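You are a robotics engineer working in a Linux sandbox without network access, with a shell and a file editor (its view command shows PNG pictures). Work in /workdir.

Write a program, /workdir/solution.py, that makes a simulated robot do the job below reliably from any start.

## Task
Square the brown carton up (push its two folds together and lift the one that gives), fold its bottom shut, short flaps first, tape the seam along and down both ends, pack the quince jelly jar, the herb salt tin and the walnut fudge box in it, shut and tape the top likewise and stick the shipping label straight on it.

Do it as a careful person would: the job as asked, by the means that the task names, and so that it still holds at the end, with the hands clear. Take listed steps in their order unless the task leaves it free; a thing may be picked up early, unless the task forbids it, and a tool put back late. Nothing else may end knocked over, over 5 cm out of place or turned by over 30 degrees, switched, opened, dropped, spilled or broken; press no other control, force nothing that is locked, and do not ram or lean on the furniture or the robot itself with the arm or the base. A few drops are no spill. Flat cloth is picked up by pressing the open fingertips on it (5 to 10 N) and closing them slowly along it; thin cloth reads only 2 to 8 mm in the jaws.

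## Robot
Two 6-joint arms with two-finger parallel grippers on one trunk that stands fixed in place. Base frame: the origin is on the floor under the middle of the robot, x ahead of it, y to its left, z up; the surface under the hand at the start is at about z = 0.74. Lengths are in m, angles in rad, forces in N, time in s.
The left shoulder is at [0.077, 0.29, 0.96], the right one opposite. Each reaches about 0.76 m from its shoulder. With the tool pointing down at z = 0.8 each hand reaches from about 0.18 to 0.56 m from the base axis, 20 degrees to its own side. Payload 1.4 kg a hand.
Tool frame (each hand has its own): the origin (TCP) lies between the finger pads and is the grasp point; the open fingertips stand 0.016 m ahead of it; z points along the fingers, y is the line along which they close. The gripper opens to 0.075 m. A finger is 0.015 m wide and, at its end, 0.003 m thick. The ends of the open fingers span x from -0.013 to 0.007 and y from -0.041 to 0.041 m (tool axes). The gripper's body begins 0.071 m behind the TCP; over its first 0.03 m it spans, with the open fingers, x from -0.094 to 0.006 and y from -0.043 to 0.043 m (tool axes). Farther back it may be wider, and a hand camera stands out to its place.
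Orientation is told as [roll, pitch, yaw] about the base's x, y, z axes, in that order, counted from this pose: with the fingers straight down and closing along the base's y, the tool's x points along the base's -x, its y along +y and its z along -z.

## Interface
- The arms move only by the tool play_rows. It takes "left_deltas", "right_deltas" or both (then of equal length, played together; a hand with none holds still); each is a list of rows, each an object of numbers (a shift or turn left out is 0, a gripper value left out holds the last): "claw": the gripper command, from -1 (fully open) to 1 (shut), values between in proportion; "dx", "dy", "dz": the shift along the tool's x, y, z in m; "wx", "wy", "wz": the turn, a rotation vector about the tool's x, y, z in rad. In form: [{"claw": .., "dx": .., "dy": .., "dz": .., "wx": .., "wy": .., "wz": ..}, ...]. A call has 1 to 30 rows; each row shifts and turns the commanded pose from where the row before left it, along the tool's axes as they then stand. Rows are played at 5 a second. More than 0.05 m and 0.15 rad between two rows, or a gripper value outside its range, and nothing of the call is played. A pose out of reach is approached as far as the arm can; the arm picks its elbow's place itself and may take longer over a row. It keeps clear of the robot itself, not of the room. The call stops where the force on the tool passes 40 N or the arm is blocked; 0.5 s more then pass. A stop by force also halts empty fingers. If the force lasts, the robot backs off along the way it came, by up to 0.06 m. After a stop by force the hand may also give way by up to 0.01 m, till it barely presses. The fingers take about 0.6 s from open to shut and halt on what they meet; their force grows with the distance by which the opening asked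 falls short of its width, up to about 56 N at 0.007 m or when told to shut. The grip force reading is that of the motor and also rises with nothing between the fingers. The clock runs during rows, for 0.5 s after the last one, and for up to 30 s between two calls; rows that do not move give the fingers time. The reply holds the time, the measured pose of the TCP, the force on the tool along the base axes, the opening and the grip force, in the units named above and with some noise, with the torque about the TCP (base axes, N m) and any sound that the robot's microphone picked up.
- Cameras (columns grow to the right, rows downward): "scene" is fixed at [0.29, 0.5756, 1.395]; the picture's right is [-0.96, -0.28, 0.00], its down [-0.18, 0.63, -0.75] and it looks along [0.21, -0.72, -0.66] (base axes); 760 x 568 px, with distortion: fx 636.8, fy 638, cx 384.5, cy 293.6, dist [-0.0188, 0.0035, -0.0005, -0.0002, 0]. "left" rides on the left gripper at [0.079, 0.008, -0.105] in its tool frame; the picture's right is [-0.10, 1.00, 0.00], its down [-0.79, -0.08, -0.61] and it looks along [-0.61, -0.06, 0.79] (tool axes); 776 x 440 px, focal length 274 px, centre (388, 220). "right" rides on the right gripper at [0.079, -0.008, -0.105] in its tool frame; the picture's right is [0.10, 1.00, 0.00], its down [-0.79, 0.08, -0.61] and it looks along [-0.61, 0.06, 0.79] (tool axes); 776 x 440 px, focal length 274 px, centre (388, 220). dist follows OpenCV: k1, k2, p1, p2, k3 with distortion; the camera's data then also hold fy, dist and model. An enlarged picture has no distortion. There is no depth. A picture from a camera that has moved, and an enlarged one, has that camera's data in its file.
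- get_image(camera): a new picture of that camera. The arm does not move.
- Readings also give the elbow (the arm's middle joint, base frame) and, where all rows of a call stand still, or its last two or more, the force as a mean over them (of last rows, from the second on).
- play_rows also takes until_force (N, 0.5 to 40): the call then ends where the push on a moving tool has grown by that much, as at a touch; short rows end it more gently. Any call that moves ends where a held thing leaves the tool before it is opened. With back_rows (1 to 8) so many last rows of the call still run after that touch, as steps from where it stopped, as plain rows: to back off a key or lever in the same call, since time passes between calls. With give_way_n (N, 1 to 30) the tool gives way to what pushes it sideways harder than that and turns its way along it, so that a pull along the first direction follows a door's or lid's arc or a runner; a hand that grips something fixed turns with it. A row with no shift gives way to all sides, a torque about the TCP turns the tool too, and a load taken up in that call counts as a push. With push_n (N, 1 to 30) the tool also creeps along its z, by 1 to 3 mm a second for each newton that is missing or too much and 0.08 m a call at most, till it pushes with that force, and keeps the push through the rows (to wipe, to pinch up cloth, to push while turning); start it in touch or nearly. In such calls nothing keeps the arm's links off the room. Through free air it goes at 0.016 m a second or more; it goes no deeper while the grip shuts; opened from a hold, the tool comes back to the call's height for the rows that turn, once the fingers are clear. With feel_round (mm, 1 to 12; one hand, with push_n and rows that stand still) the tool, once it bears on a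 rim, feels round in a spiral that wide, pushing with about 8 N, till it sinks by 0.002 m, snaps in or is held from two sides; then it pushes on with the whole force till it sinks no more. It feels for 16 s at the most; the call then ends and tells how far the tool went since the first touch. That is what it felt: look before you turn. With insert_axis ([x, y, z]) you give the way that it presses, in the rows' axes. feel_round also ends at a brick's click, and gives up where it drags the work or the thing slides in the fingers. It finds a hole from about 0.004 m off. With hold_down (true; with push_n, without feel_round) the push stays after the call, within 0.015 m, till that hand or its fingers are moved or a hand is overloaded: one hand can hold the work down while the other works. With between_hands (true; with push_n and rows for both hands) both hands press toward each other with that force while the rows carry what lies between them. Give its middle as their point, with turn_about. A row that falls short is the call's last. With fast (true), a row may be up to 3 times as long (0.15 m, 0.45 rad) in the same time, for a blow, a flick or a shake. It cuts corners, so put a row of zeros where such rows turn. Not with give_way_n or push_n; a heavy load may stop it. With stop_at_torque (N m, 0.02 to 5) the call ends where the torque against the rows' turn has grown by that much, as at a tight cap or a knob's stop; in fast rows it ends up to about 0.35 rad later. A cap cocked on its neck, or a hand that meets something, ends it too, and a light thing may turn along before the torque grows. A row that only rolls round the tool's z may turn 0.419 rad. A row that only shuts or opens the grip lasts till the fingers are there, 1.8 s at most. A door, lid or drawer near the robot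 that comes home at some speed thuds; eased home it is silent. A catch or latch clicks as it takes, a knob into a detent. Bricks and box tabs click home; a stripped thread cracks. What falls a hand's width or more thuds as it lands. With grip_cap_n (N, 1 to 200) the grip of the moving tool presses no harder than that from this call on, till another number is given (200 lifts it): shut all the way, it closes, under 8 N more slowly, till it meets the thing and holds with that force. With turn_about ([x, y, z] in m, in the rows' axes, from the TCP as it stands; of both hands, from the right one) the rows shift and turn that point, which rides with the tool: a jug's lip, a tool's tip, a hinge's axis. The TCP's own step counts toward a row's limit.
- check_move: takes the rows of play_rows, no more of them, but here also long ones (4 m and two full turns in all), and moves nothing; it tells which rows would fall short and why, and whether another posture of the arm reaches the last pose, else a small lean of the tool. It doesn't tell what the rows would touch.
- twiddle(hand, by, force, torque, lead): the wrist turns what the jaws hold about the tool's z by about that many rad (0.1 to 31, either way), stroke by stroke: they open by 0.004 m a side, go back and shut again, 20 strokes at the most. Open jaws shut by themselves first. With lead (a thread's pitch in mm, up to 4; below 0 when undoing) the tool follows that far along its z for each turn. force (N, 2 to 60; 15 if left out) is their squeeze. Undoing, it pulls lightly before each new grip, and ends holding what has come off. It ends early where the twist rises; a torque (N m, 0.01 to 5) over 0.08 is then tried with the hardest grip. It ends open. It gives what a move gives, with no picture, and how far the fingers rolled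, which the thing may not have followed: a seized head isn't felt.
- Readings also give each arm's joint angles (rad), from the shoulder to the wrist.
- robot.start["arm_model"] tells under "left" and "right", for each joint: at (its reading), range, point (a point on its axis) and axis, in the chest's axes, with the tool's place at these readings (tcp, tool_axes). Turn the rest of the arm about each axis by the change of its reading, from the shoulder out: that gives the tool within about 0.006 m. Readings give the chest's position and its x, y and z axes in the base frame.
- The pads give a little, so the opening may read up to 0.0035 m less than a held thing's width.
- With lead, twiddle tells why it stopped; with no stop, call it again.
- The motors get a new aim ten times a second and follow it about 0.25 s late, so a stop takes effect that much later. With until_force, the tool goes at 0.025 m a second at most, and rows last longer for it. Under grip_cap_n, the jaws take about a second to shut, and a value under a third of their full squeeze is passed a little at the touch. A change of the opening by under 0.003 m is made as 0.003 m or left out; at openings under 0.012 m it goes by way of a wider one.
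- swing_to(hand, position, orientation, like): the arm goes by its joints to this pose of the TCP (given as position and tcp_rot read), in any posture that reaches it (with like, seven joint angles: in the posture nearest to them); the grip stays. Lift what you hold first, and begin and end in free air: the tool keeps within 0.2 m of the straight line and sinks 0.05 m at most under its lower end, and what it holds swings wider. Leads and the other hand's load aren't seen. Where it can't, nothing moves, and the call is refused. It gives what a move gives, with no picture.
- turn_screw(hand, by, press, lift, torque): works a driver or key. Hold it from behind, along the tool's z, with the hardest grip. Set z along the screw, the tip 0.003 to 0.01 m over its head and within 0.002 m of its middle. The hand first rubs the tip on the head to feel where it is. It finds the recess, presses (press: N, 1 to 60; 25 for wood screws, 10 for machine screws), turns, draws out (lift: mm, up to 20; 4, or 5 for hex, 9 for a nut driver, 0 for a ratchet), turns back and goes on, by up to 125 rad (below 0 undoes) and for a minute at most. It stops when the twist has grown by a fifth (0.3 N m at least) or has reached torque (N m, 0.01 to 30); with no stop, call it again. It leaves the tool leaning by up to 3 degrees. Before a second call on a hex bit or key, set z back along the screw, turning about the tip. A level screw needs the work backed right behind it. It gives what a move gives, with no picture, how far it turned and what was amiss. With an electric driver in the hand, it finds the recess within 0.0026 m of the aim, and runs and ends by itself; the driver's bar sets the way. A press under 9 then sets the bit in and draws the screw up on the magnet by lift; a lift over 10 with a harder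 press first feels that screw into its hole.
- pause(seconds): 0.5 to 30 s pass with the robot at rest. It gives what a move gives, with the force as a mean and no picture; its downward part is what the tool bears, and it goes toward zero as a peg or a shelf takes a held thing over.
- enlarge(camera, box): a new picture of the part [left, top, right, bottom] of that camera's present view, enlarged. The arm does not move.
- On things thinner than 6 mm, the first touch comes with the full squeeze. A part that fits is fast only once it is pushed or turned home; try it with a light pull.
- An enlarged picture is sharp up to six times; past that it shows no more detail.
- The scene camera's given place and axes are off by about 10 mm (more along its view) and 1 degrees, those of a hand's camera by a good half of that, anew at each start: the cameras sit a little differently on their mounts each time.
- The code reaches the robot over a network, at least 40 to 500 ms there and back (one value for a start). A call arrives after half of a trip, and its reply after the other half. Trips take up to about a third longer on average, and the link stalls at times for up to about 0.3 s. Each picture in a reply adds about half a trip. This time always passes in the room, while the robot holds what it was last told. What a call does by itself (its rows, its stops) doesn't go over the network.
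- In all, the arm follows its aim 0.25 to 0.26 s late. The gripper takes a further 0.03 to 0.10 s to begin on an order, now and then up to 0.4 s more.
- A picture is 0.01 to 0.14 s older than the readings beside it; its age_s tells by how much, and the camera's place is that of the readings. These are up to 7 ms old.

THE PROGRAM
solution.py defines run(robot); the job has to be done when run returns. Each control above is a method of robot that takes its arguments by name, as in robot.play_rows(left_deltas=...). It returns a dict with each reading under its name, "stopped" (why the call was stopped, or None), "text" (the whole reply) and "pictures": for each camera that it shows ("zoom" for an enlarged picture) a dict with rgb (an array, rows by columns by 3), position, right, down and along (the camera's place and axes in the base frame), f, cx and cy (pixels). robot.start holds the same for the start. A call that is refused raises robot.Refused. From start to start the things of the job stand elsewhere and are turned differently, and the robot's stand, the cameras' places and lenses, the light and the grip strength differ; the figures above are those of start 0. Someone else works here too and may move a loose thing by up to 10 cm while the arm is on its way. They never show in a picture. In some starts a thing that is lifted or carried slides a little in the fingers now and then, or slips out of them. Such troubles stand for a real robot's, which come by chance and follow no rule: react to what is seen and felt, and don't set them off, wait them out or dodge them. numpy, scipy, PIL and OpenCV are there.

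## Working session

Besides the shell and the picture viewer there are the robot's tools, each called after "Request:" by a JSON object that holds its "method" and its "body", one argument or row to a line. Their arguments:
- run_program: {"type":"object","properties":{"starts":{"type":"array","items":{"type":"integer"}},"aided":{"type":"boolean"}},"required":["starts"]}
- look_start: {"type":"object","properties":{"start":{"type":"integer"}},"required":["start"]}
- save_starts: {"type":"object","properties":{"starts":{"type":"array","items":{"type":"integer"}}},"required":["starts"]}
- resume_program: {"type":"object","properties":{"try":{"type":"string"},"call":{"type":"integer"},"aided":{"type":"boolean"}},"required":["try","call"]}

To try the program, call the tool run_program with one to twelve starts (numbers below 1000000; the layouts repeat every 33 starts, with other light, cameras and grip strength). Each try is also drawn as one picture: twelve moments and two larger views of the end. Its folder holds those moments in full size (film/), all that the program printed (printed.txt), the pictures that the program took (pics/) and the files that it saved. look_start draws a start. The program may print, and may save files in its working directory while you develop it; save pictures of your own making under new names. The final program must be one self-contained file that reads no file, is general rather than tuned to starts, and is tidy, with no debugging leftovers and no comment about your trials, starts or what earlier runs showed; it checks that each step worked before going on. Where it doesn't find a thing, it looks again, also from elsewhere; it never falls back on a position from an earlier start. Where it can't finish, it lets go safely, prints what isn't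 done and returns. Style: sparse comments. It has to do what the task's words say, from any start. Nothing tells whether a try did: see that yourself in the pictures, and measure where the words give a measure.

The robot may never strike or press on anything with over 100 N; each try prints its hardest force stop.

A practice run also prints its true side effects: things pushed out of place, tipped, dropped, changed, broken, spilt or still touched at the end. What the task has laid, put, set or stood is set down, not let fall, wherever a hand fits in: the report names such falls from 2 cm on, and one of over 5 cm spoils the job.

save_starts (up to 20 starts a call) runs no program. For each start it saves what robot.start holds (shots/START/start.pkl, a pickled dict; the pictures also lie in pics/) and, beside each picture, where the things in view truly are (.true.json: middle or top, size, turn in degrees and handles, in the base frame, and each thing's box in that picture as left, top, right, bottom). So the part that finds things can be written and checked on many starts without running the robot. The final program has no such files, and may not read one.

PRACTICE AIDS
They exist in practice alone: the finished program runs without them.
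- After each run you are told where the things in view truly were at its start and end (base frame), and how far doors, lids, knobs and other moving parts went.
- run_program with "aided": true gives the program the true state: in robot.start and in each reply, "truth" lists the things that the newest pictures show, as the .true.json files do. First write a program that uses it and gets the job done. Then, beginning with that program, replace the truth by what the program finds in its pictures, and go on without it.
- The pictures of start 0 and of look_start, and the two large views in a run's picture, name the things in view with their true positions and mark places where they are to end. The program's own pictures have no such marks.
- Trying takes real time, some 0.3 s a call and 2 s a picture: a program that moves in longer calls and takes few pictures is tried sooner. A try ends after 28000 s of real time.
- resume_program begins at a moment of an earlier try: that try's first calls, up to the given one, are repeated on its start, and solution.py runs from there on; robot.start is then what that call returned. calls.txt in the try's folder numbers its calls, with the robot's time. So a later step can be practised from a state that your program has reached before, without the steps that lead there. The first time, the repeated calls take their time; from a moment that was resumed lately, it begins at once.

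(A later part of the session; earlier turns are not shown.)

```bash
cd /workdir && wc -l src/*.py dev/lab.py
```

```text
   156 src/a_geom.py
   256 src/b_arm.py
   255 src/c_rig.py
    96 src/d_things.py
   175 src/e_camera.py
   125 src/f_survey.py
   124 src/g_seeing.py
   322 src/h_carton.py
   124 src/i_shut.py
   130 src/j_pack.py
   109 src/k_tape.py
    77 src/l_label.py
   144 src/m_job.py
   159 dev/lab.py
  2252 total
```

```bash
cd /workdir && cat src/a_geom.py src/b_arm.py
```

```text
"""Squares up a carton, tapes its bottom, packs it, tapes its top and labels it."""
import cv2
import numpy as np
from scipy.ndimage import map_coordinates
from scipy.spatial.transform import Rotation

HANDS = ('left', 'right')
SIDE = {'left': -1.0, 'right': 1.0}
TABLE = 0.74
EX, EY, EZ = np.eye(3)
rad = np.radians


class Failed(Exception):
    """A step could not be done."""


def need(ok, what):
    if not ok:
        raise Failed(what)


# ---------------------------------------------------------------- geometry

def spin(axis, angle):
    c, s = np.cos(angle), np.sin(angle)
    R = np.zeros(np.shape(angle) + (3, 3))
    i, j = (axis + 1) % 3, (axis + 2) % 3
    R[..., axis, axis] = 1
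    R[..., i, i] = R[..., j, j] = c
    R[..., i, j], R[..., j, i] = -s, s
    return R


def rx(angle):
    return spin(0, angle)


def ry(angle):
    return spin(1, angle)


def rz(angle):
    return spin(2, angle)


def rotv(v):
    return Rotation.from_rotvec(v).as_matrix()


def logr(R):
    return Rotation.from_matrix(R).as_rotvec()


def unit(v):
    v = np.asarray(v, float)
    return v / np.maximum(np.linalg.norm(v, axis=-1, keepdims=True), 1e-12)


def wrap(angle, period=2 * np.pi):
    return (angle + period / 2) % period - period / 2


def pose(R, p=(0, 0, 0)):
    T = np.zeros(np.broadcast_shapes(np.shape(R)[:-2], np.shape(p)[:-1]) + (4, 4))
    T[..., :3, :3], T[..., :3, 3], T[..., 3, 3] = R, p, 1
    return T


def shift(p):
    return pose(np.eye(3), p)


def planar(x, y, yaw, z=TABLE):
    return pose(rz(yaw), [x, y, z])


def inv(T):
    R = np.swapaxes(T[..., :3, :3], -1, -2)
    return pose(R, -(R @ T[..., :3, 3:])[..., 0])


def apply(T, P):
    P = np.asarray(P, float)
    if P.ndim == 1:
        return T[..., :3, :3] @ P + T[..., :3, 3]
    return P @ np.swapaxes(T[..., :3, :3], -1, -2) + T[..., None, :3, 3]


def axes(z, x):
    """Rotation with the given z axis and its x axis as near to x as can be."""
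    z = unit(z)
    x = unit(x - z * np.dot(x, z))
    return np.c_[x, np.cross(z, x), z]


def between(A, B, t):
    return pose(A[:3, :3] @ rotv(logr(A[:3, :3].T @ B[:3, :3]) * t), A[:3, 3] + (B[:3, 3] - A[:3, 3]) * t)


def gap(A, B):
    return np.linalg.norm(A[:3, 3] - B[:3, 3]), np.linalg.norm(logr(A[:3, :3].T @ B[:3, :3]))


def nudge(T, v):
    return T @ pose(rotv(v[3:]), v[:3])


def heading(v):
    return np.arctan2(v[1], v[0])


def grid(*values):
    """All combinations of the values, as one array for each."""
    return [v.ravel() for v in np.meshgrid(*values, indexing='ij')]


def raised(T, by):
    return shift(EZ * by) @ T


def box(T, lo, hi):
    lo, hi = np.array(lo, float), np.array(hi, float)
    return inv(T @ shift((lo + hi) / 2)), np.abs(hi - lo) / 2, 0.0


def cylinder(T, radius, z0, z1):
    return inv(T @ shift(EZ * (z0 + z1) / 2)), EZ * abs(z1 - z0) / 2, radius


def rod(a, b, radius):
    d = np.subtract(b, a)
    return cylinder(pose(axes(d, [.3, .5, .7]), a), radius, -radius / 2, np.linalg.norm(d) + radius / 2)


def grown(solids, by):
    return {name: (frame, half + by, radius) for name, (frame, half, radius) in solids.items()}


def distance(solid, P):
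    frame, half, radius = solid
    d = np.maximum(np.abs(P @ frame[:3, :3].T + frame[:3, 3]) - half, 0)
    flat = np.maximum(np.sqrt(d[..., 0] ** 2 + d[..., 1] ** 2) - radius, 0)
    return np.sqrt(flat ** 2 + d[..., 2] ** 2)


def shell(lo, hi, step):
    grid = [np.linspace(a, b, max(2, round((b - a) / step) + 1)) for a, b in zip(lo, hi)]
    P = np.stack(np.meshgrid(*grid, indexing='ij'), -1).reshape(-1, 3)
    return P[(np.isclose(P, lo) | np.isclose(P, hi)).any(1)]


def rings(centre, radius, heights, count=12):
    a = np.linspace(0, 2 * np.pi, count, endpoint=False)
    return np.vstack([np.c_[centre[0] + radius * np.cos(a), centre[1] + radius * np.sin(a), np.full(count, z)]
                      for z in heights])
# ---------------------------------------------------------------- the arms

LOW = np.array([-2.583, -1.536, 0.035, -1.536, 0.035, -2.059])
HIGH = np.array([3.019, 2.059, 3.054, 1.536, 3.107, 2.059])
STIFFNESS = np.array([80, 80, 80, 10, 10, 10.0])
UPPER, FORE, BEND, WRIST = 0.264, 0.2523, 0.2402, 0.0737
FLANGE = np.array([0.0442, 0.0, 0.1665])
DOWN = np.diag([-1.0, 1.0, -1.0])
TIP = np.array([0.003, 0.0, 0.016])
OPEN = 0.075


def base_of(hand):
    return np.array([0.06, -0.3 * SIDE[hand], 0.96])


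def chain(hand, q):
    """Tool pose, points along the arm from the shoulder to the wrist's motor, and the elbow's two sides."""
    s = SIDE[hand]
    q = np.moveaxis(q, -1, 0)
    H = rz(s * q[0])
    shoulder = base_of(hand) + H[..., 0] * 0.02
    elbow = shoulder + (H @ ry(q[1]))[..., 2] * UPPER
    wrist = elbow + (H @ ry(q[1] + q[2] - BEND))[..., 2] * FORE
    F = H @ ry(q[1] + q[2] + q[3])
    end = wrist + F[..., 2] * WRIST
    R = F @ rx(s * (q[4] - np.pi / 2)) @ rz(s * q[5])
    forearm = elbow - (H @ ry(q[1] + q[2]))[..., 0] * FORE * np.sin(BEND)
    joints = (shoulder, elbow, forearm, wrist, end, end - F[..., 0] * 0.058)
    return pose(R, end + R @ FLANGE), joints, (elbow - H[..., 1] * 0.028, elbow + H[..., 1] * 0.028)


def fk(hand, q):
    return chain(hand, q)[0]


def ik(hand, T):
    """Joint angles, and how far they stay from their limits."""
    s, R = SIDE[hand], T[..., :3, :3]
    d = T[..., :3, 3] - R @ FLANGE - base_of(hand)
    swing = np.arctan2(d[..., 1], d[..., 0])
    Q = rz(-swing) @ R
    yaw = np.arcsin(np.clip(-Q[..., 1, 2], -1, 1))
    pitch = wrap(np.arctan2(Q[..., 0, 2], Q[..., 2, 2]) - 2.3) + 2.3
    M = rx(-yaw) @ ry(-pitch) @ Q
    r = np.hypot(d[..., 0], d[..., 1]) - 0.02 - WRIST * np.sin(pitch)
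    z = d[..., 2] - WRIST * np.cos(pitch)
    span = np.hypot(r, z)
    bend = np.arccos(np.clip((span ** 2 - UPPER ** 2 - FORE ** 2) / (2 * UPPER * FORE), -1, 1))
    lean = np.arctan2(r, z) - np.arctan2(FORE * np.sin(bend), UPPER + FORE * np.cos(bend))
    q = np.stack([s * swing, lean, bend + BEND, pitch - lean - bend - BEND, s * yaw + np.pi / 2,
                  s * np.arctan2(M[..., 1, 0], M[..., 0, 0])], -1)
    return q, np.minimum(np.minimum(q - LOW, HIGH - q).min(-1), (UPPER + FORE - span) * 10)


def within_reach(hand, T, margin=0.12):
    """The pose, with the tool tipped away from the shoulder as far as the wrist needs it."""
    across = unit(np.cross(T[:3, 3] - base_of(hand), EZ))
    tipped = pose(rotv(rad(np.arange(0, 60, 2.0))[:, None] * across) @ T[:3, :3], T[:3, 3])
    return tipped[np.argmax(np.minimum(ik(hand, tipped)[1], margin))]


def levers(hand, q, point):
    """How a point of the tool moves with each joint."""
    P = apply(fk(hand, q[..., None, :] + np.r_[np.zeros((1, 6)), np.eye(6)] * 1e-6), point)
    return (P[..., 1:, :] - P[..., :1, :]) / 1e-6


def leaning(hand, q, push, point=TIP):
    """The angles that have to be asked of the soft joints for a push at q."""
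    return q + levers(hand, q, point) @ push / STIFFNESS


# Sections of a finger: z, least x and thickness.
SECTIONS = np.array([[.016, -.002, .003], [0, -.018, .005], [-.02, -.038, .012], [-.037, -.057, .02],
                     [-.052, -.093, .025], [-.066, -.093, .025]])


def finger_points():
    points = []
    for z in (.016, .008, 0, -.008, -.016, -.025, -.034, -.043, -.052, -.064):
        x, thick = (np.interp(-z, -SECTIONS[:, 0], SECTIONS[:, k]) for k in (1, 2))
        points += [[u, y, z] for u in np.linspace(x, .007, 2 + int((.007 - x) / .016)) for y in (0, thick)]
    return np.array(points)


FINGER = finger_points()
PALM = np.vstack([shell([-.095, -.042, -.086], [.007, .042, -.062], .018),
                  rings([-.044, 0], .029, np.arange(-.1, -.2, -.02), 10),
                  shell([.077, -.019, -.132], [.099, .019, -.11], .02),
                  [[x, 0, -.122] for x in np.arange(-.01, .08, .015)]])
FIXTURES = {'table': box(np.eye(4), [.2, -1, .6], [1.2, 1, TABLE]),
            'slab': box(np.eye(4), [-.3, -.39, .8], [.163, .39, .896]),
            **{hand + ' base': cylinder(shift(base_of(hand)), .065, -.07, .05) for hand in HANDS}}

TRUNK = {name: solid for name, solid in FIXTURES.items() if name != 'table'}
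REST = {hand: fk(hand, np.array([0, -.1, 1.7, 1.1, 1.57, 0])) for hand in HANDS}


def hand_points(width):
    finger = FINGER + EY * width / 2
    return np.vstack([finger, finger * [1, -1, 1], PALM])


def arm_solids(hand, T, width, cuts=(.016, 0, -.02, -.052)):
    _, joints, elbow = chain(hand, ik(hand, T)[0])
    solids = [*(rod(a, b, .042) for a, b in [*zip(joints, joints[1:]), elbow]),
              box(T, [-.095, -.042, -.086], [.007, .042, cuts[-1]]), box(T, [-.015, -.019, -.132], [.099, .019, -.11]),
              cylinder(T @ shift([-.044, 0, 0]), .03, -.2, -.08)]
    for z0, z1 in zip(cuts, cuts[1:]):
        x, thick = (np.interp(-max(z1, z0 - 0.017), -SECTIONS[:, 0], SECTIONS[:, k]) for k in (1, 2))
        solids += [box(T, [x, s * width / 2, z0], [.007, s * (width / 2 + thick), z1]) for s in (-1, 1)]
    return {f'{hand} arm {k}': solid for k, solid in enumerate(solids)}


def clearance(hand, q, points, solids, grace=0.0, most=0.03):
    """Least distance of the arm and of the tool's points from the solids, for each row of q."""
    T, joints, elbow = chain(hand, q)
    spans = (np.linspace(.55, 1, 4), [1], np.linspace(.16, 1, 6), [.5, 1], [1])
    links = np.stack([*elbow, *(a + (b - a) * t for a, b, span in zip(joints, joints[1:], spans) for t in span)], 1)
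    P = apply(T, points)
    middle = points.mean(0)
    radius = np.linalg.norm(points - middle, axis=1).max()
    middle = apply(T, middle)
    least = np.full(len(q), most)
    for name, solid in solids.items():
        if name != hand + ' base':
            least = np.minimum(least, distance(solid, links).min(1) - .042)
        near = np.flatnonzero(distance(solid, middle) < radius + least)
        if len(near):
            least[near] = np.minimum(least[near], (distance(solid, P[near]) + grace).min(1))
    return least


def orientations(count=6000):
    """Rotations spread evenly (a super-Fibonacci spiral)."""
    k = np.arange(count) + 0.5
    r, s = np.sqrt(k / count), np.sqrt(1 - k / count)
    a, b = 2 * np.pi * k / np.sqrt(2), 2 * np.pi * k / 1.533751168755204
    return Rotation.from_quat(np.c_[r * np.sin(a), r * np.cos(a), s * np.sin(b), s * np.cos(b)]).as_matrix()


ORIENTATIONS = orientations()
WOBBLES = rotv(np.random.default_rng(0).normal(size=(60, 3)))


def best_of(hand, options, stages, points, grace=0.0, cost=0.0, room=0.02):
    """Rates ways to hold the tool. stages: (frame, solids[, push]); the tool stands at frame @ option in each."""
    q, margin = ik(hand, np.array([stage[0] for stage in stages])[:, None] @ options)
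    for k, stage in enumerate(stages):
        if len(stage) > 2:
            q[k] = leaning(hand, q[k], stage[2])
            margin[k] = np.minimum(margin[k], ik(hand, fk(hand, q[k]))[1] + 0.15)
    reach = np.minimum(margin.min(0) / 0.3, 1)
    reach[np.abs(np.diff(q, axis=0)).max((0, 2), initial=0) > 2.5] = -1
    cost = np.broadcast_to(cost, reach.shape)
    order = np.argsort(cost - reach)
    best = (-9.0, None, -9.0)
    for part in np.array_split(order, 1 + len(order) // 24):
        merit = reach[part].copy()
        for k, (_, solids, *_) in enumerate(stages):
            alive = np.flatnonzero((merit - cost[part] > best[0]) & (merit > 0))
            if len(alive):
                free = clearance(hand, q[k, part[alive]], points, solids, grace, room)
                merit[alive] = np.minimum(merit[alive], free / room)
        k = np.argmax(merit - cost[part])
        if merit[k] - cost[part[k]] > best[0]:
            best = (merit[k] - cost[part[k]], part[k], merit[k])
    return best[1], best[2]


def select(hand, what, options, stages, points, cost=0.0, room=0.012):
    k, merit = best_of(hand, options, stages, points, 0.0, cost, room)
    need(merit > 0.1, f'the {hand} hand finds no way to {what}')
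    return k


def choose(hand, stages, cost, point=TIP, width=0.0, options=ORIENTATIONS):
    """Best way to touch the origins of the stages' frames with a point of the tool, and its merit (1 at best)."""
    points = hand_points(width)
    grace = np.maximum(0, 0.02 - 0.4 * np.linalg.norm(points - point, axis=1))
    for spread in (0.1, 0.04, None):
        costs = cost(options)
        options, costs = options[costs < 1], costs[costs < 1]
        holds = pose(options, -options @ point)
        k, merit = best_of(hand, holds, stages, points, grace, costs)
        if spread:
            options = options[k] @ rotv(np.r_[np.zeros((1, 3)), logr(WOBBLES) * spread])
    return holds[k], merit


def variants(R, *turns, weight=0.3):
    """R turned about each of the given axes by up to so many degrees either way, and a cost for each."""
    options = np.reshape(R, (-1, 3, 3))
    cost = np.zeros(len(options))
    for axis, most in turns:
        angles = rad(np.linspace(-most, most, 1 + 2 * min(7, round(most / 6))))
        options = (rotv(angles[:, None] * unit(axis))[:, None] @ options).reshape(-1, 3, 3)
        cost = np.hypot(weight * angles[:, None] * (45 / most) ** 0.5, cost).ravel()
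    return options, cost


def route(hand, start, goal, points, solids, room=0.022):
    """Joint angles that lead from start to goal clear of the solids, or None."""
    ends = np.array([start, goal])
    tight = np.minimum(room, clearance(hand, ends, points, solids) - 0.002)

    def free(a, b):
        q = a + (b - a) * np.linspace(0, 1, 2 + int(np.abs((b - a) * [2, 2, 2, 1, 1, .5]).max() / .05))[1:, None]
        away = np.abs(q[:, None] - ends).max(-1)
        wanted = np.minimum(room, (tight + 0.04 * np.maximum(away - 0.1, 0)).min(1))
        return (clearance(hand, q, points, solids) >= wanted).all() and fk(hand, q)[:, 0, 3].min() > 0.17

    if free(start, goal):
        return [start, goal]
    random = np.random.default_rng(1)
    trees = [[start], [goal]]
    parents = [[None], [None]]

    def grow(side, target, steps):
        k = int(np.argmin(np.linalg.norm(np.array(trees[side]) - target, axis=1)))
        for _ in range(steps):
            d = target - trees[side][k]
            step = trees[side][k] + d * min(1, 0.3 / max(np.linalg.norm(d), 1e-9))
            if not free(trees[side][k], step):
                break
            trees[side].append(step)
            parents[side].append(k)
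            k = len(trees[side]) - 1
            if np.allclose(step, target):
                return k, True
        return k, False

    for turn in range(1500):
        side = turn % 2
        middle = start + (goal - start) * random.random() + [0, -.2, -.1, 0, 0, 0]
        target = np.clip(middle + random.normal(size=6) * min(.7, .25 + turn / 300), LOW + .12, HIGH - .12)
        target[2] = max(target[2], BEND + 0.35)
        k = grow(side, target, 2)[0]
        j, met = grow(1 - side, trees[side][k], 20)
        if met:
            halves = []
            for tree, parent, i in zip(trees, parents, (j, k) if side else (k, j)):
                halves.append([])
                while i is not None:
                    halves[-1].append(tree[i])
                    i = parent[i]
            path = halves[0][::-1] + halves[1][1:]
            for _ in range(2):
                short, i = [start], 0
                while i < len(path) - 1:
                    i = next((j for j in range(len(path) - 1, i + 1, -1) if free(path[i], path[j])), i + 1)
                    short.append(path[i])
                path = [a + (b - a) * t for a, b in zip(short, short[1:]) for t in (0, .3, .7)] + [goal]
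            return short
    return None
```

```bash
cd /workdir && cat src/c_rig.py src/d_things.py
```

```text
# ---------------------------------------------------------------- moving

FRICTION = np.array([.005, .019, .016, .012, .011, .009])
PLAY = np.array([.003, .0025, .0015, .0015, .002, .002])
FLEX, HAND_WEIGHT, HAND_CENTRE = 0.1, 12.0, np.array([-.035, 0, -.1])


def timed(poses, step, turn):
    """Poses along a path, one a row, with a gentle start and end."""
    ends = np.r_[0, np.cumsum([max(d / step, a / turn, 1e-6) for d, a in map(gap, poses, poses[1:])])]
    for n in range(1, 999):
        k = np.arange(n)
        speed = np.minimum(1, np.minimum((k + 1) / 2, (n - k) ** 1.5 / 8))
        if speed.sum() >= ends[-1] or (n >= 3 and ends[-1] < 0.3):
            break
    places = np.interp(np.cumsum(speed) / speed.sum() * ends[-1], ends, np.arange(len(ends)))
    pieces = np.minimum(places.astype(int), len(poses) - 2)
    return [between(poses[i], poses[i + 1], t - i) for i, t in zip(pieces, places)]


class Arm:
    """One arm: turns wanted true poses and pushes into rows, allowing for offsets, friction and give."""

    def __init__(self, hand, reading):
        self.hand, self.point = hand, TIP
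        self.offsets, self.trunk, self.mount = np.zeros(6), np.eye(4), np.eye(4)
        self.lag = np.zeros(6)
        self.carry()
        self.note(reading)
        self.jaws = self.width
        self.lens = inv(self.read) @ camera_pose(reading['pictures'][hand])
        self.sync()

    def note(self, reading):
        roll, pitch, yaw = reading[self.hand + '_tcp_rot']
        self.read = pose(rz(yaw) @ ry(pitch) @ rx(roll) @ DOWN, reading[self.hand + '_position'])
        self.width = reading[self.hand + '_width']

    def sync(self):
        self.trim, self.push = np.zeros(6), np.zeros(3)
        self.command, self.aim = self.read, self.now()

    def carry(self, points=(), weight=0.0, centre=TIP):
        self.load, self.weight, self.centre = np.reshape(points, (-1, 3)), weight, centre

    def points(self):
        return np.vstack([hand_points(self.jaws), self.load])

    def give(self, q, push):
        """How far the motors yield to the push and the load."""
        return leaning(self.hand, q, push, self.point) + leaning(self.hand, q, EZ * self.weight, self.centre) - 2 * q

    def slack(self, q, push):
        """How far the motors stand from the links."""
        own = leaning(self.hand, q, EZ * HAND_WEIGHT, HAND_CENTRE) - q
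        return FLEX * (self.give(q, push) + own) + self.lag * PLAY - self.offsets

    def joints(self):
        q = ik(self.hand, self.read)[0]
        return q - self.slack(q, self.push)

    def now(self):
        return self.trunk @ fk(self.hand, self.joints())

    def angles(self, T):
        return ik(self.hand, inv(self.trunk) @ T)[0]

    def asked(self, T, push):
        """The angles to ask for, so that the tool stands at T and pushes so."""
        q = self.angles(T)
        return q + self.give(q, push) + self.slack(q, push)

    def row(self, T):
        step = self.angles(T) - self.angles(self.aim)
        self.aim = T
        self.lag = np.clip(self.lag + step / 0.002, -1, 1)
        self.trim = self.trim * np.exp(-np.abs(step) / 0.05)
        D = inv(self.command) @ fk(self.hand, self.asked(T, self.push) + self.lag * FRICTION + self.trim)
        v = np.r_[D[:3, 3], logr(D[:3, :3])]
        v /= max(1, np.linalg.norm(v[:3]) / 0.0499, np.linalg.norm(v[3:]) / 0.1499)
        self.command = nudge(self.command, v)
        return dict(zip(('dx', 'dy', 'dz', 'wx', 'wy', 'wz'), map(float, v)))


class Rig:
    """Both arms, and the solids that they have to keep clear of."""

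    def __init__(self, robot):
        self.robot = robot
        self.arms = {hand: Arm(hand, robot.start) for hand in HANDS}
        self.things = {}
        self.scene, self.scene_fix = robot.start['pictures']['scene'], np.eye(4)

    def __getitem__(self, hand):
        return self.arms[hand]

    def call(self, name, **arguments):
        reply = getattr(self.robot, name)(**arguments)
        if 'left_position' in reply:
            for arm in self.arms.values():
                arm.note(reply)
        return reply

    def solids(self, hand=None, without=(), **more):
        """All known solids; with a hand, those of the other arm too."""
        solids = dict(FIXTURES)
        for thing, parts in {**self.things, **more}.items():
            if thing not in without:
                solids.update({f'{thing} {name}': part for name, part in parts.items()})
        if hand:
            other = self[other_of(hand)]
            solids.update(arm_solids(other.hand, other.aim, other.jaws))
            if len(other.load):
                solids['load'] = box(other.aim, other.load.min(0), other.load.max(0))
        return solids

    def view(self, camera, around=None, margin=0.002):
        """A new picture. That of the scene is enlarged to the part that holds the given points."""
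        if camera == 'scene':
            size = np.array(self.scene['rgb'].shape[1::-1])
            middle, half = size / 2, size / 2
            if around is not None:
                Y = apply(inv(self.scene_fix @ camera_pose(self.scene)), around)
                pixels = Y[:, :2] / Y[:, 2:] * self.scene['f'] + [self.scene['cx'], self.scene['cy']]
                half = half * np.clip((np.ptp(pixels, axis=0) / size).max(), 0.25, 1)
                middle = np.clip((pixels.min(0) + pixels.max(0)) / 2, half, size - half)
            corners = [int(v) for v in np.r_[middle - half, middle + half]]
            data = self.call('enlarge', camera=camera, box=corners)['pictures']['zoom']
            T = self.scene_fix @ camera_pose(data)
        else:
            data, arm = self.call('get_image', camera=camera)['pictures'][camera], self[camera]
            arm.read = camera_pose(data) @ inv(arm.lens)
            T = arm.now() @ arm.mount @ arm.lens
        return View(camera, data, T, self.blockers(T[:3, 3], margin))

    def blockers(self, eye, margin=0.002):
        """The solids of the robot that may stand in a camera's way."""
        solids = []
        for hand, arm in self.arms.items():
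            solids += grown(arm_solids(hand, arm.now(), arm.width, np.linspace(.016, -.06, 12)), margin).values()
            if len(arm.load):
                solids.append(box(arm.now(), arm.load.min(0), arm.load.max(0)))
        return [solid for solid in solids if distance(solid, eye) > 0.012]

    def play(self, paths, jaws=None, pushes=None, late=False, **options):
        """Follows a pose a row with each hand, while its push goes over to the one given."""
        count = max(map(len, paths.values()))
        pushes = {hand: push if np.ndim(push) == 2 else np.linspace(self[hand].push, push, count + 1)[1:]
                  for hand, push in (pushes or {}).items()}
        for hand, path in paths.items():
            need(ik(hand, np.array(path))[1].min() > -0.02, f'the {hand} hand cannot reach')
        jaws = {hand: np.atleast_1d(widths) for hand, widths in (jaws or {}).items()}
        for hand, widths in jaws.items():
            self[hand].jaws = widths[-1]
        for first in range(0, count, 30):
            rows = {hand + '_deltas': [] for hand in paths}
            for i in range(first, min(count, first + 30)):
                for hand, path in paths.items():
                    arm = self[hand]
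                    if hand in pushes:
                        arm.push = pushes[hand][i]
                    row = arm.row(path[min(i, len(path) - 1)])
                    if hand in jaws and (not late or i >= len(path) - 4):
                        row['claw'] = float(np.clip(1 - 2 * jaws[hand][min(i, len(jaws[hand]) - 1)] / OPEN, -1, 1))
                    rows[hand + '_deltas'].append(row)
            reply = self.call('play_rows', **rows, **options)
            cut = reply['stopped'] or next((key for key in reply if 'out of reach' in key), None)
            if cut:
                for hand in HANDS if reply['stopped'] else paths:
                    self[hand].sync()
                return cut
        return None

    def move(self, step=0.035, turn=0.11, jaws=None, pushes=None, **goals):
        """Straight moves through the given pose or poses of each hand."""
        paths = {hand: timed([self[hand].aim, *np.reshape(goal, (-1, 4, 4))], step, turn)
                 for hand, goal in goals.items()}
        return self.play(paths, jaws, pushes)

    def together(self, goals, step=0.015, turn=0.09, jaws=None, pushes=None):
        """Like move, with the fingertips of both hands passing their poses at the same times."""
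        ways = {hand: [T @ shift(TIP) for T in (self[hand].aim, *np.reshape(goal, (-1, 4, 4)))]
                for hand, goal in goals.items()}
        lengths = np.max([[max(d / step, a / turn) for d, a in map(gap, way, way[1:])] for way in ways.values()], 0)
        ends = np.r_[0, np.cumsum(lengths + 1e-6)]
        clock = [T[0, 3] for T in timed([np.eye(4), shift(EX * ends[-1])], 1, 1)]
        places = np.minimum(np.interp(clock, ends, np.arange(len(ends))), len(lengths) - 1e-9)
        return self.play({hand: [between(way[int(t)], way[int(t) + 1], t % 1) @ shift(-TIP) for t in places]
                          for hand, way in ways.items()}, jaws, pushes)

    def trace(self, hand, legs):
        """Goes through legs of (pose, push, rows) without a halt between them."""
        T, push = self[hand].aim, self[hand].push
        path, pushes = [], []
        for goal, force, rows in legs:
            path += [between(T, goal, (k + 1) / rows) for k in range(rows)]
            pushes += list(np.linspace(push, force, rows + 1)[1:])
            T, push = goal, force
        return self.play({hand: path}, pushes={hand: np.array(pushes)})

    def press(self, rows=4, **pushes):
        return self.play({hand: [self[hand].aim] * rows for hand in pushes}, pushes=pushes)

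    def grip(self, hand, width, **options):
        return self.play({hand: [self[hand].aim]}, {hand: width}, **options)

    def path_to(self, hand, goal, jaws, solids):
        arm = self[hand]
        q, margin = ik(hand, goal)
        need(margin > 0, f'the {hand} hand cannot reach')
        points = np.vstack([arm.points(), hand_points(jaws)[:2 * len(FINGER)]])
        corners = route(hand, ik(hand, arm.aim)[0], q, points, solids)
        need(corners, f'no free way for the {hand} hand')
        steps = [a + (b - a) * t for a, b in zip(corners, corners[1:]) for t in np.arange(12) / 12]
        return timed(list(fk(hand, np.array(steps + [q]))), 0.042, 0.13)

    def travel(self, jaws=None, without=(), **goals):
        """Takes the hands to their goals round all that is known, together where that is safe."""
        jaws = jaws or {}
        if len(goals) == 2:
            paths = {hand: self.path_to(hand, goal, jaws.get(hand, self[hand].jaws), self.solids(None, without))
                     for hand, goal in goals.items()}
            if self.apart(paths):
                return self.play(paths, jaws, {hand: np.zeros(3) for hand in goals}, late=True)
        for hand, goal in goals.items():
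            path = self.path_to(hand, goal, jaws.get(hand, self[hand].jaws), self.solids(hand, without))
            cut = self.play({hand: path}, {hand: jaws[hand]} if hand in jaws else None, {hand: np.zeros(3)},
                            late=True)
            if cut:
                return cut
        return None

    def apart(self, paths):
        for i in range(max(map(len, paths.values()))):
            left, right = (paths[hand][min(i, len(paths[hand]) - 1)] for hand in HANDS)
            solids = arm_solids('left', left, OPEN)
            if clearance('right', ik('right', right)[0][None], self['right'].points(), solids)[0] < 0.025:
                return False
        return True

    def settle(self, *hands, tries=2, within=0.002):
        """Takes out what friction has left of the way to the aim."""
        for _ in range(tries):
            off = [h for h in hands if (np.array(gap(self[h].now(), self[h].aim)) > [within, 0.015]).any()]
            for arm in map(self.arms.get, off):
                miss = arm.angles(arm.aim) - arm.joints()
                large = np.abs(miss) > 0.002
                arm.trim = np.where(large, np.where(np.sign(miss) * arm.lag > 0.9, arm.trim + miss, 0), arm.trim)
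                arm.lag = np.where(large, np.sign(miss), arm.lag)
            if off:
                self.play({hand: [self[hand].aim] * 2 for hand in off})


def other_of(hand):
    return 'left' if hand == 'right' else 'right'
# ---------------------------------------------------------------- the things

LONG, SHORT, CARD, FLAP = 0.21, 0.145, 0.0035, 0.0735
CREASE = {'front': 0.053, 'right': 0.049, 'back': 0.053, 'left': 0.049}
ENDS = {'bottom': -1, 'top': 1}
LID = 0.053 + CARD / 2
FRONT, BACK = ('front', 'bottom'), ('back', 'bottom')
SHORTS = (('right', 'bottom'), ('left', 'bottom'))


class Carton:
    """Frame: middle of the front wall's outside; x to the right wall, y to the top, z to the back wall."""

    def __init__(self, frame, angle, flaps=None):
        self.frame, self.angle, self.flaps = frame, angle, dict(flaps or {})

    def but(self, frame=None, angle=None, flaps=None):
        return Carton(self.frame if frame is None else frame, self.angle if angle is None else angle,
                      {**self.flaps, **(flaps or {})})

    def wall(self, name):
        """Frame on the inside of a wall, at the fold where it begins (x along it, z inward), and its length."""
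        turn, x, up, length = {'front': (0, -1, 0, LONG), 'right': (self.angle, 1, 0, SHORT),
                               'back': (np.pi, 1, 1, LONG), 'left': (np.pi + self.angle, -1, 1, SHORT)}[name]
        fold = np.array([x * LONG / 2, 0, CARD]) + up * SHORT * ry(-self.angle)[:, 0]
        return self.frame @ pose(ry(-turn), fold), length

    def flap(self, name, end, angle=None):
        """Frame in the middle of a flap's crease: y toward its free edge, z to its inner side."""
        W, length = self.wall(name)
        angle = self.flaps.get((name, end), 0) if angle is None else angle
        return W @ pose(rz(np.pi * (end == 'bottom')) @ rx(angle), [length / 2, ENDS[end] * CREASE[name], -CARD / 2])

    def panels(self):
        """Name, frame and two opposite corners of each piece of card."""
        for name, half in CREASE.items():
            W, length = self.wall(name)
            yield name, W, [0, -half, -CARD], [length, half, 0]
            for end in ENDS:
                yield (name, end), self.flap(name, end), [CARD - length / 2, 0, -CARD / 2], \
                    [length / 2 - CARD, FLAP, CARD / 2]

    def solids(self, without=()):
        return {name: box(T, lo, hi) for name, T, lo, hi in self.panels() if name not in without}

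    def points(self):
        return np.vstack([apply(T, shell(lo, [*hi[:2], lo[2]], 0.035)) for _, T, lo, hi in self.panels()])

    def resting(self):
        return self.but(raised(self.frame, TABLE - self.points()[:, 2].min()))

    def middle(self):
        return apply(self.frame, EZ * CARD + SHORT / 2 * ry(-self.angle)[:, 0])

    def lid(self):
        """Frame on the shut 'bottom': x along the seam to the right wall, y to the back wall, z outward."""
        return pose(self.frame[:3, :3] @ rx(np.pi / 2), self.middle() - self.frame[:3, 1] * LID)

    def folded(self, front, back, short=None):
        """The same carton with its 'bottom' flaps folded by so many degrees."""
        shorts = {} if short is None else dict.fromkeys(SHORTS, rad(short))
        return self.but(flaps={FRONT: rad(front), BACK: rad(back), **shorts})


def standing(x, y, yaw, angle=np.pi / 2, packed=False):
    """The carton on end. Its upper end is called 'bottom'; the lower one is shut once it is turned for packing."""
    c = Carton(pose(rz(yaw) @ rx(-np.pi / 2)), angle, {(name, 'top'): packed * np.pi / 2 for name in CREASE})
    return c.but(shift([x, y, TABLE + (LID if packed else CREASE['front'] + FLAP)] - c.middle()) @ c.frame)


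GOODS = {'box': (.11, .05, .036), 'jar': (.054, .054, .075), 'tin': (.052, .052, .06)}
ROLLER = np.array([.1415, -.0505, .029])
LABEL, LABEL_HEIGHT = np.array([0.1, 0.064]), 0.075


def solids_of(name, T):
    """The solids of a loose thing that stands at T; those of the label are its stand's."""
    if name == 'gun':
        return {'roll': cylinder(T @ shift([.037, .0075, 0]), .0545, 0, .058),
                'roller': cylinder(T @ shift(ROLLER * [1, 1, 0]), .012, 0, .056),
                'blade': box(T, [.09, -.045, 0], [.135, -.022, .056]),
                'handle': box(T, [-.1535, -.028, .014], [-.03, -.006, .044])}
    if name == 'label':
        return {'post': box(T, [-.004, -.024, 0], [.07, .024, .074]),
                'plate': box(T, [-.022, -.021, .068], [.065, .021, .074]),
                'foot': box(T, [-.0225, -.045, 0], [.0825, .045, .017])}
    x, y, z = GOODS[name]
    return {'': box(T, [-x / 2, -y / 2, 0], [x / 2, y / 2, z]) if name == 'box' else cylinder(T, x / 2, 0, z)}


def points_of(name):
    if name == 'gun':
        return np.vstack([rings([.037, .0075], .0545, (0, .029, .058), 16), rings(ROLLER, .012, (0, .029, .056), 8),
                          shell([-.1535, -.028, .014], [-.03, -.006, .044], .025)])
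    x, y, z = GOODS[name]
    return shell([-x / 2, -y / 2, 0], [x / 2, y / 2, z], .02) if name == 'box' else rings([0, 0], x / 2, (0, z / 2, z))
```

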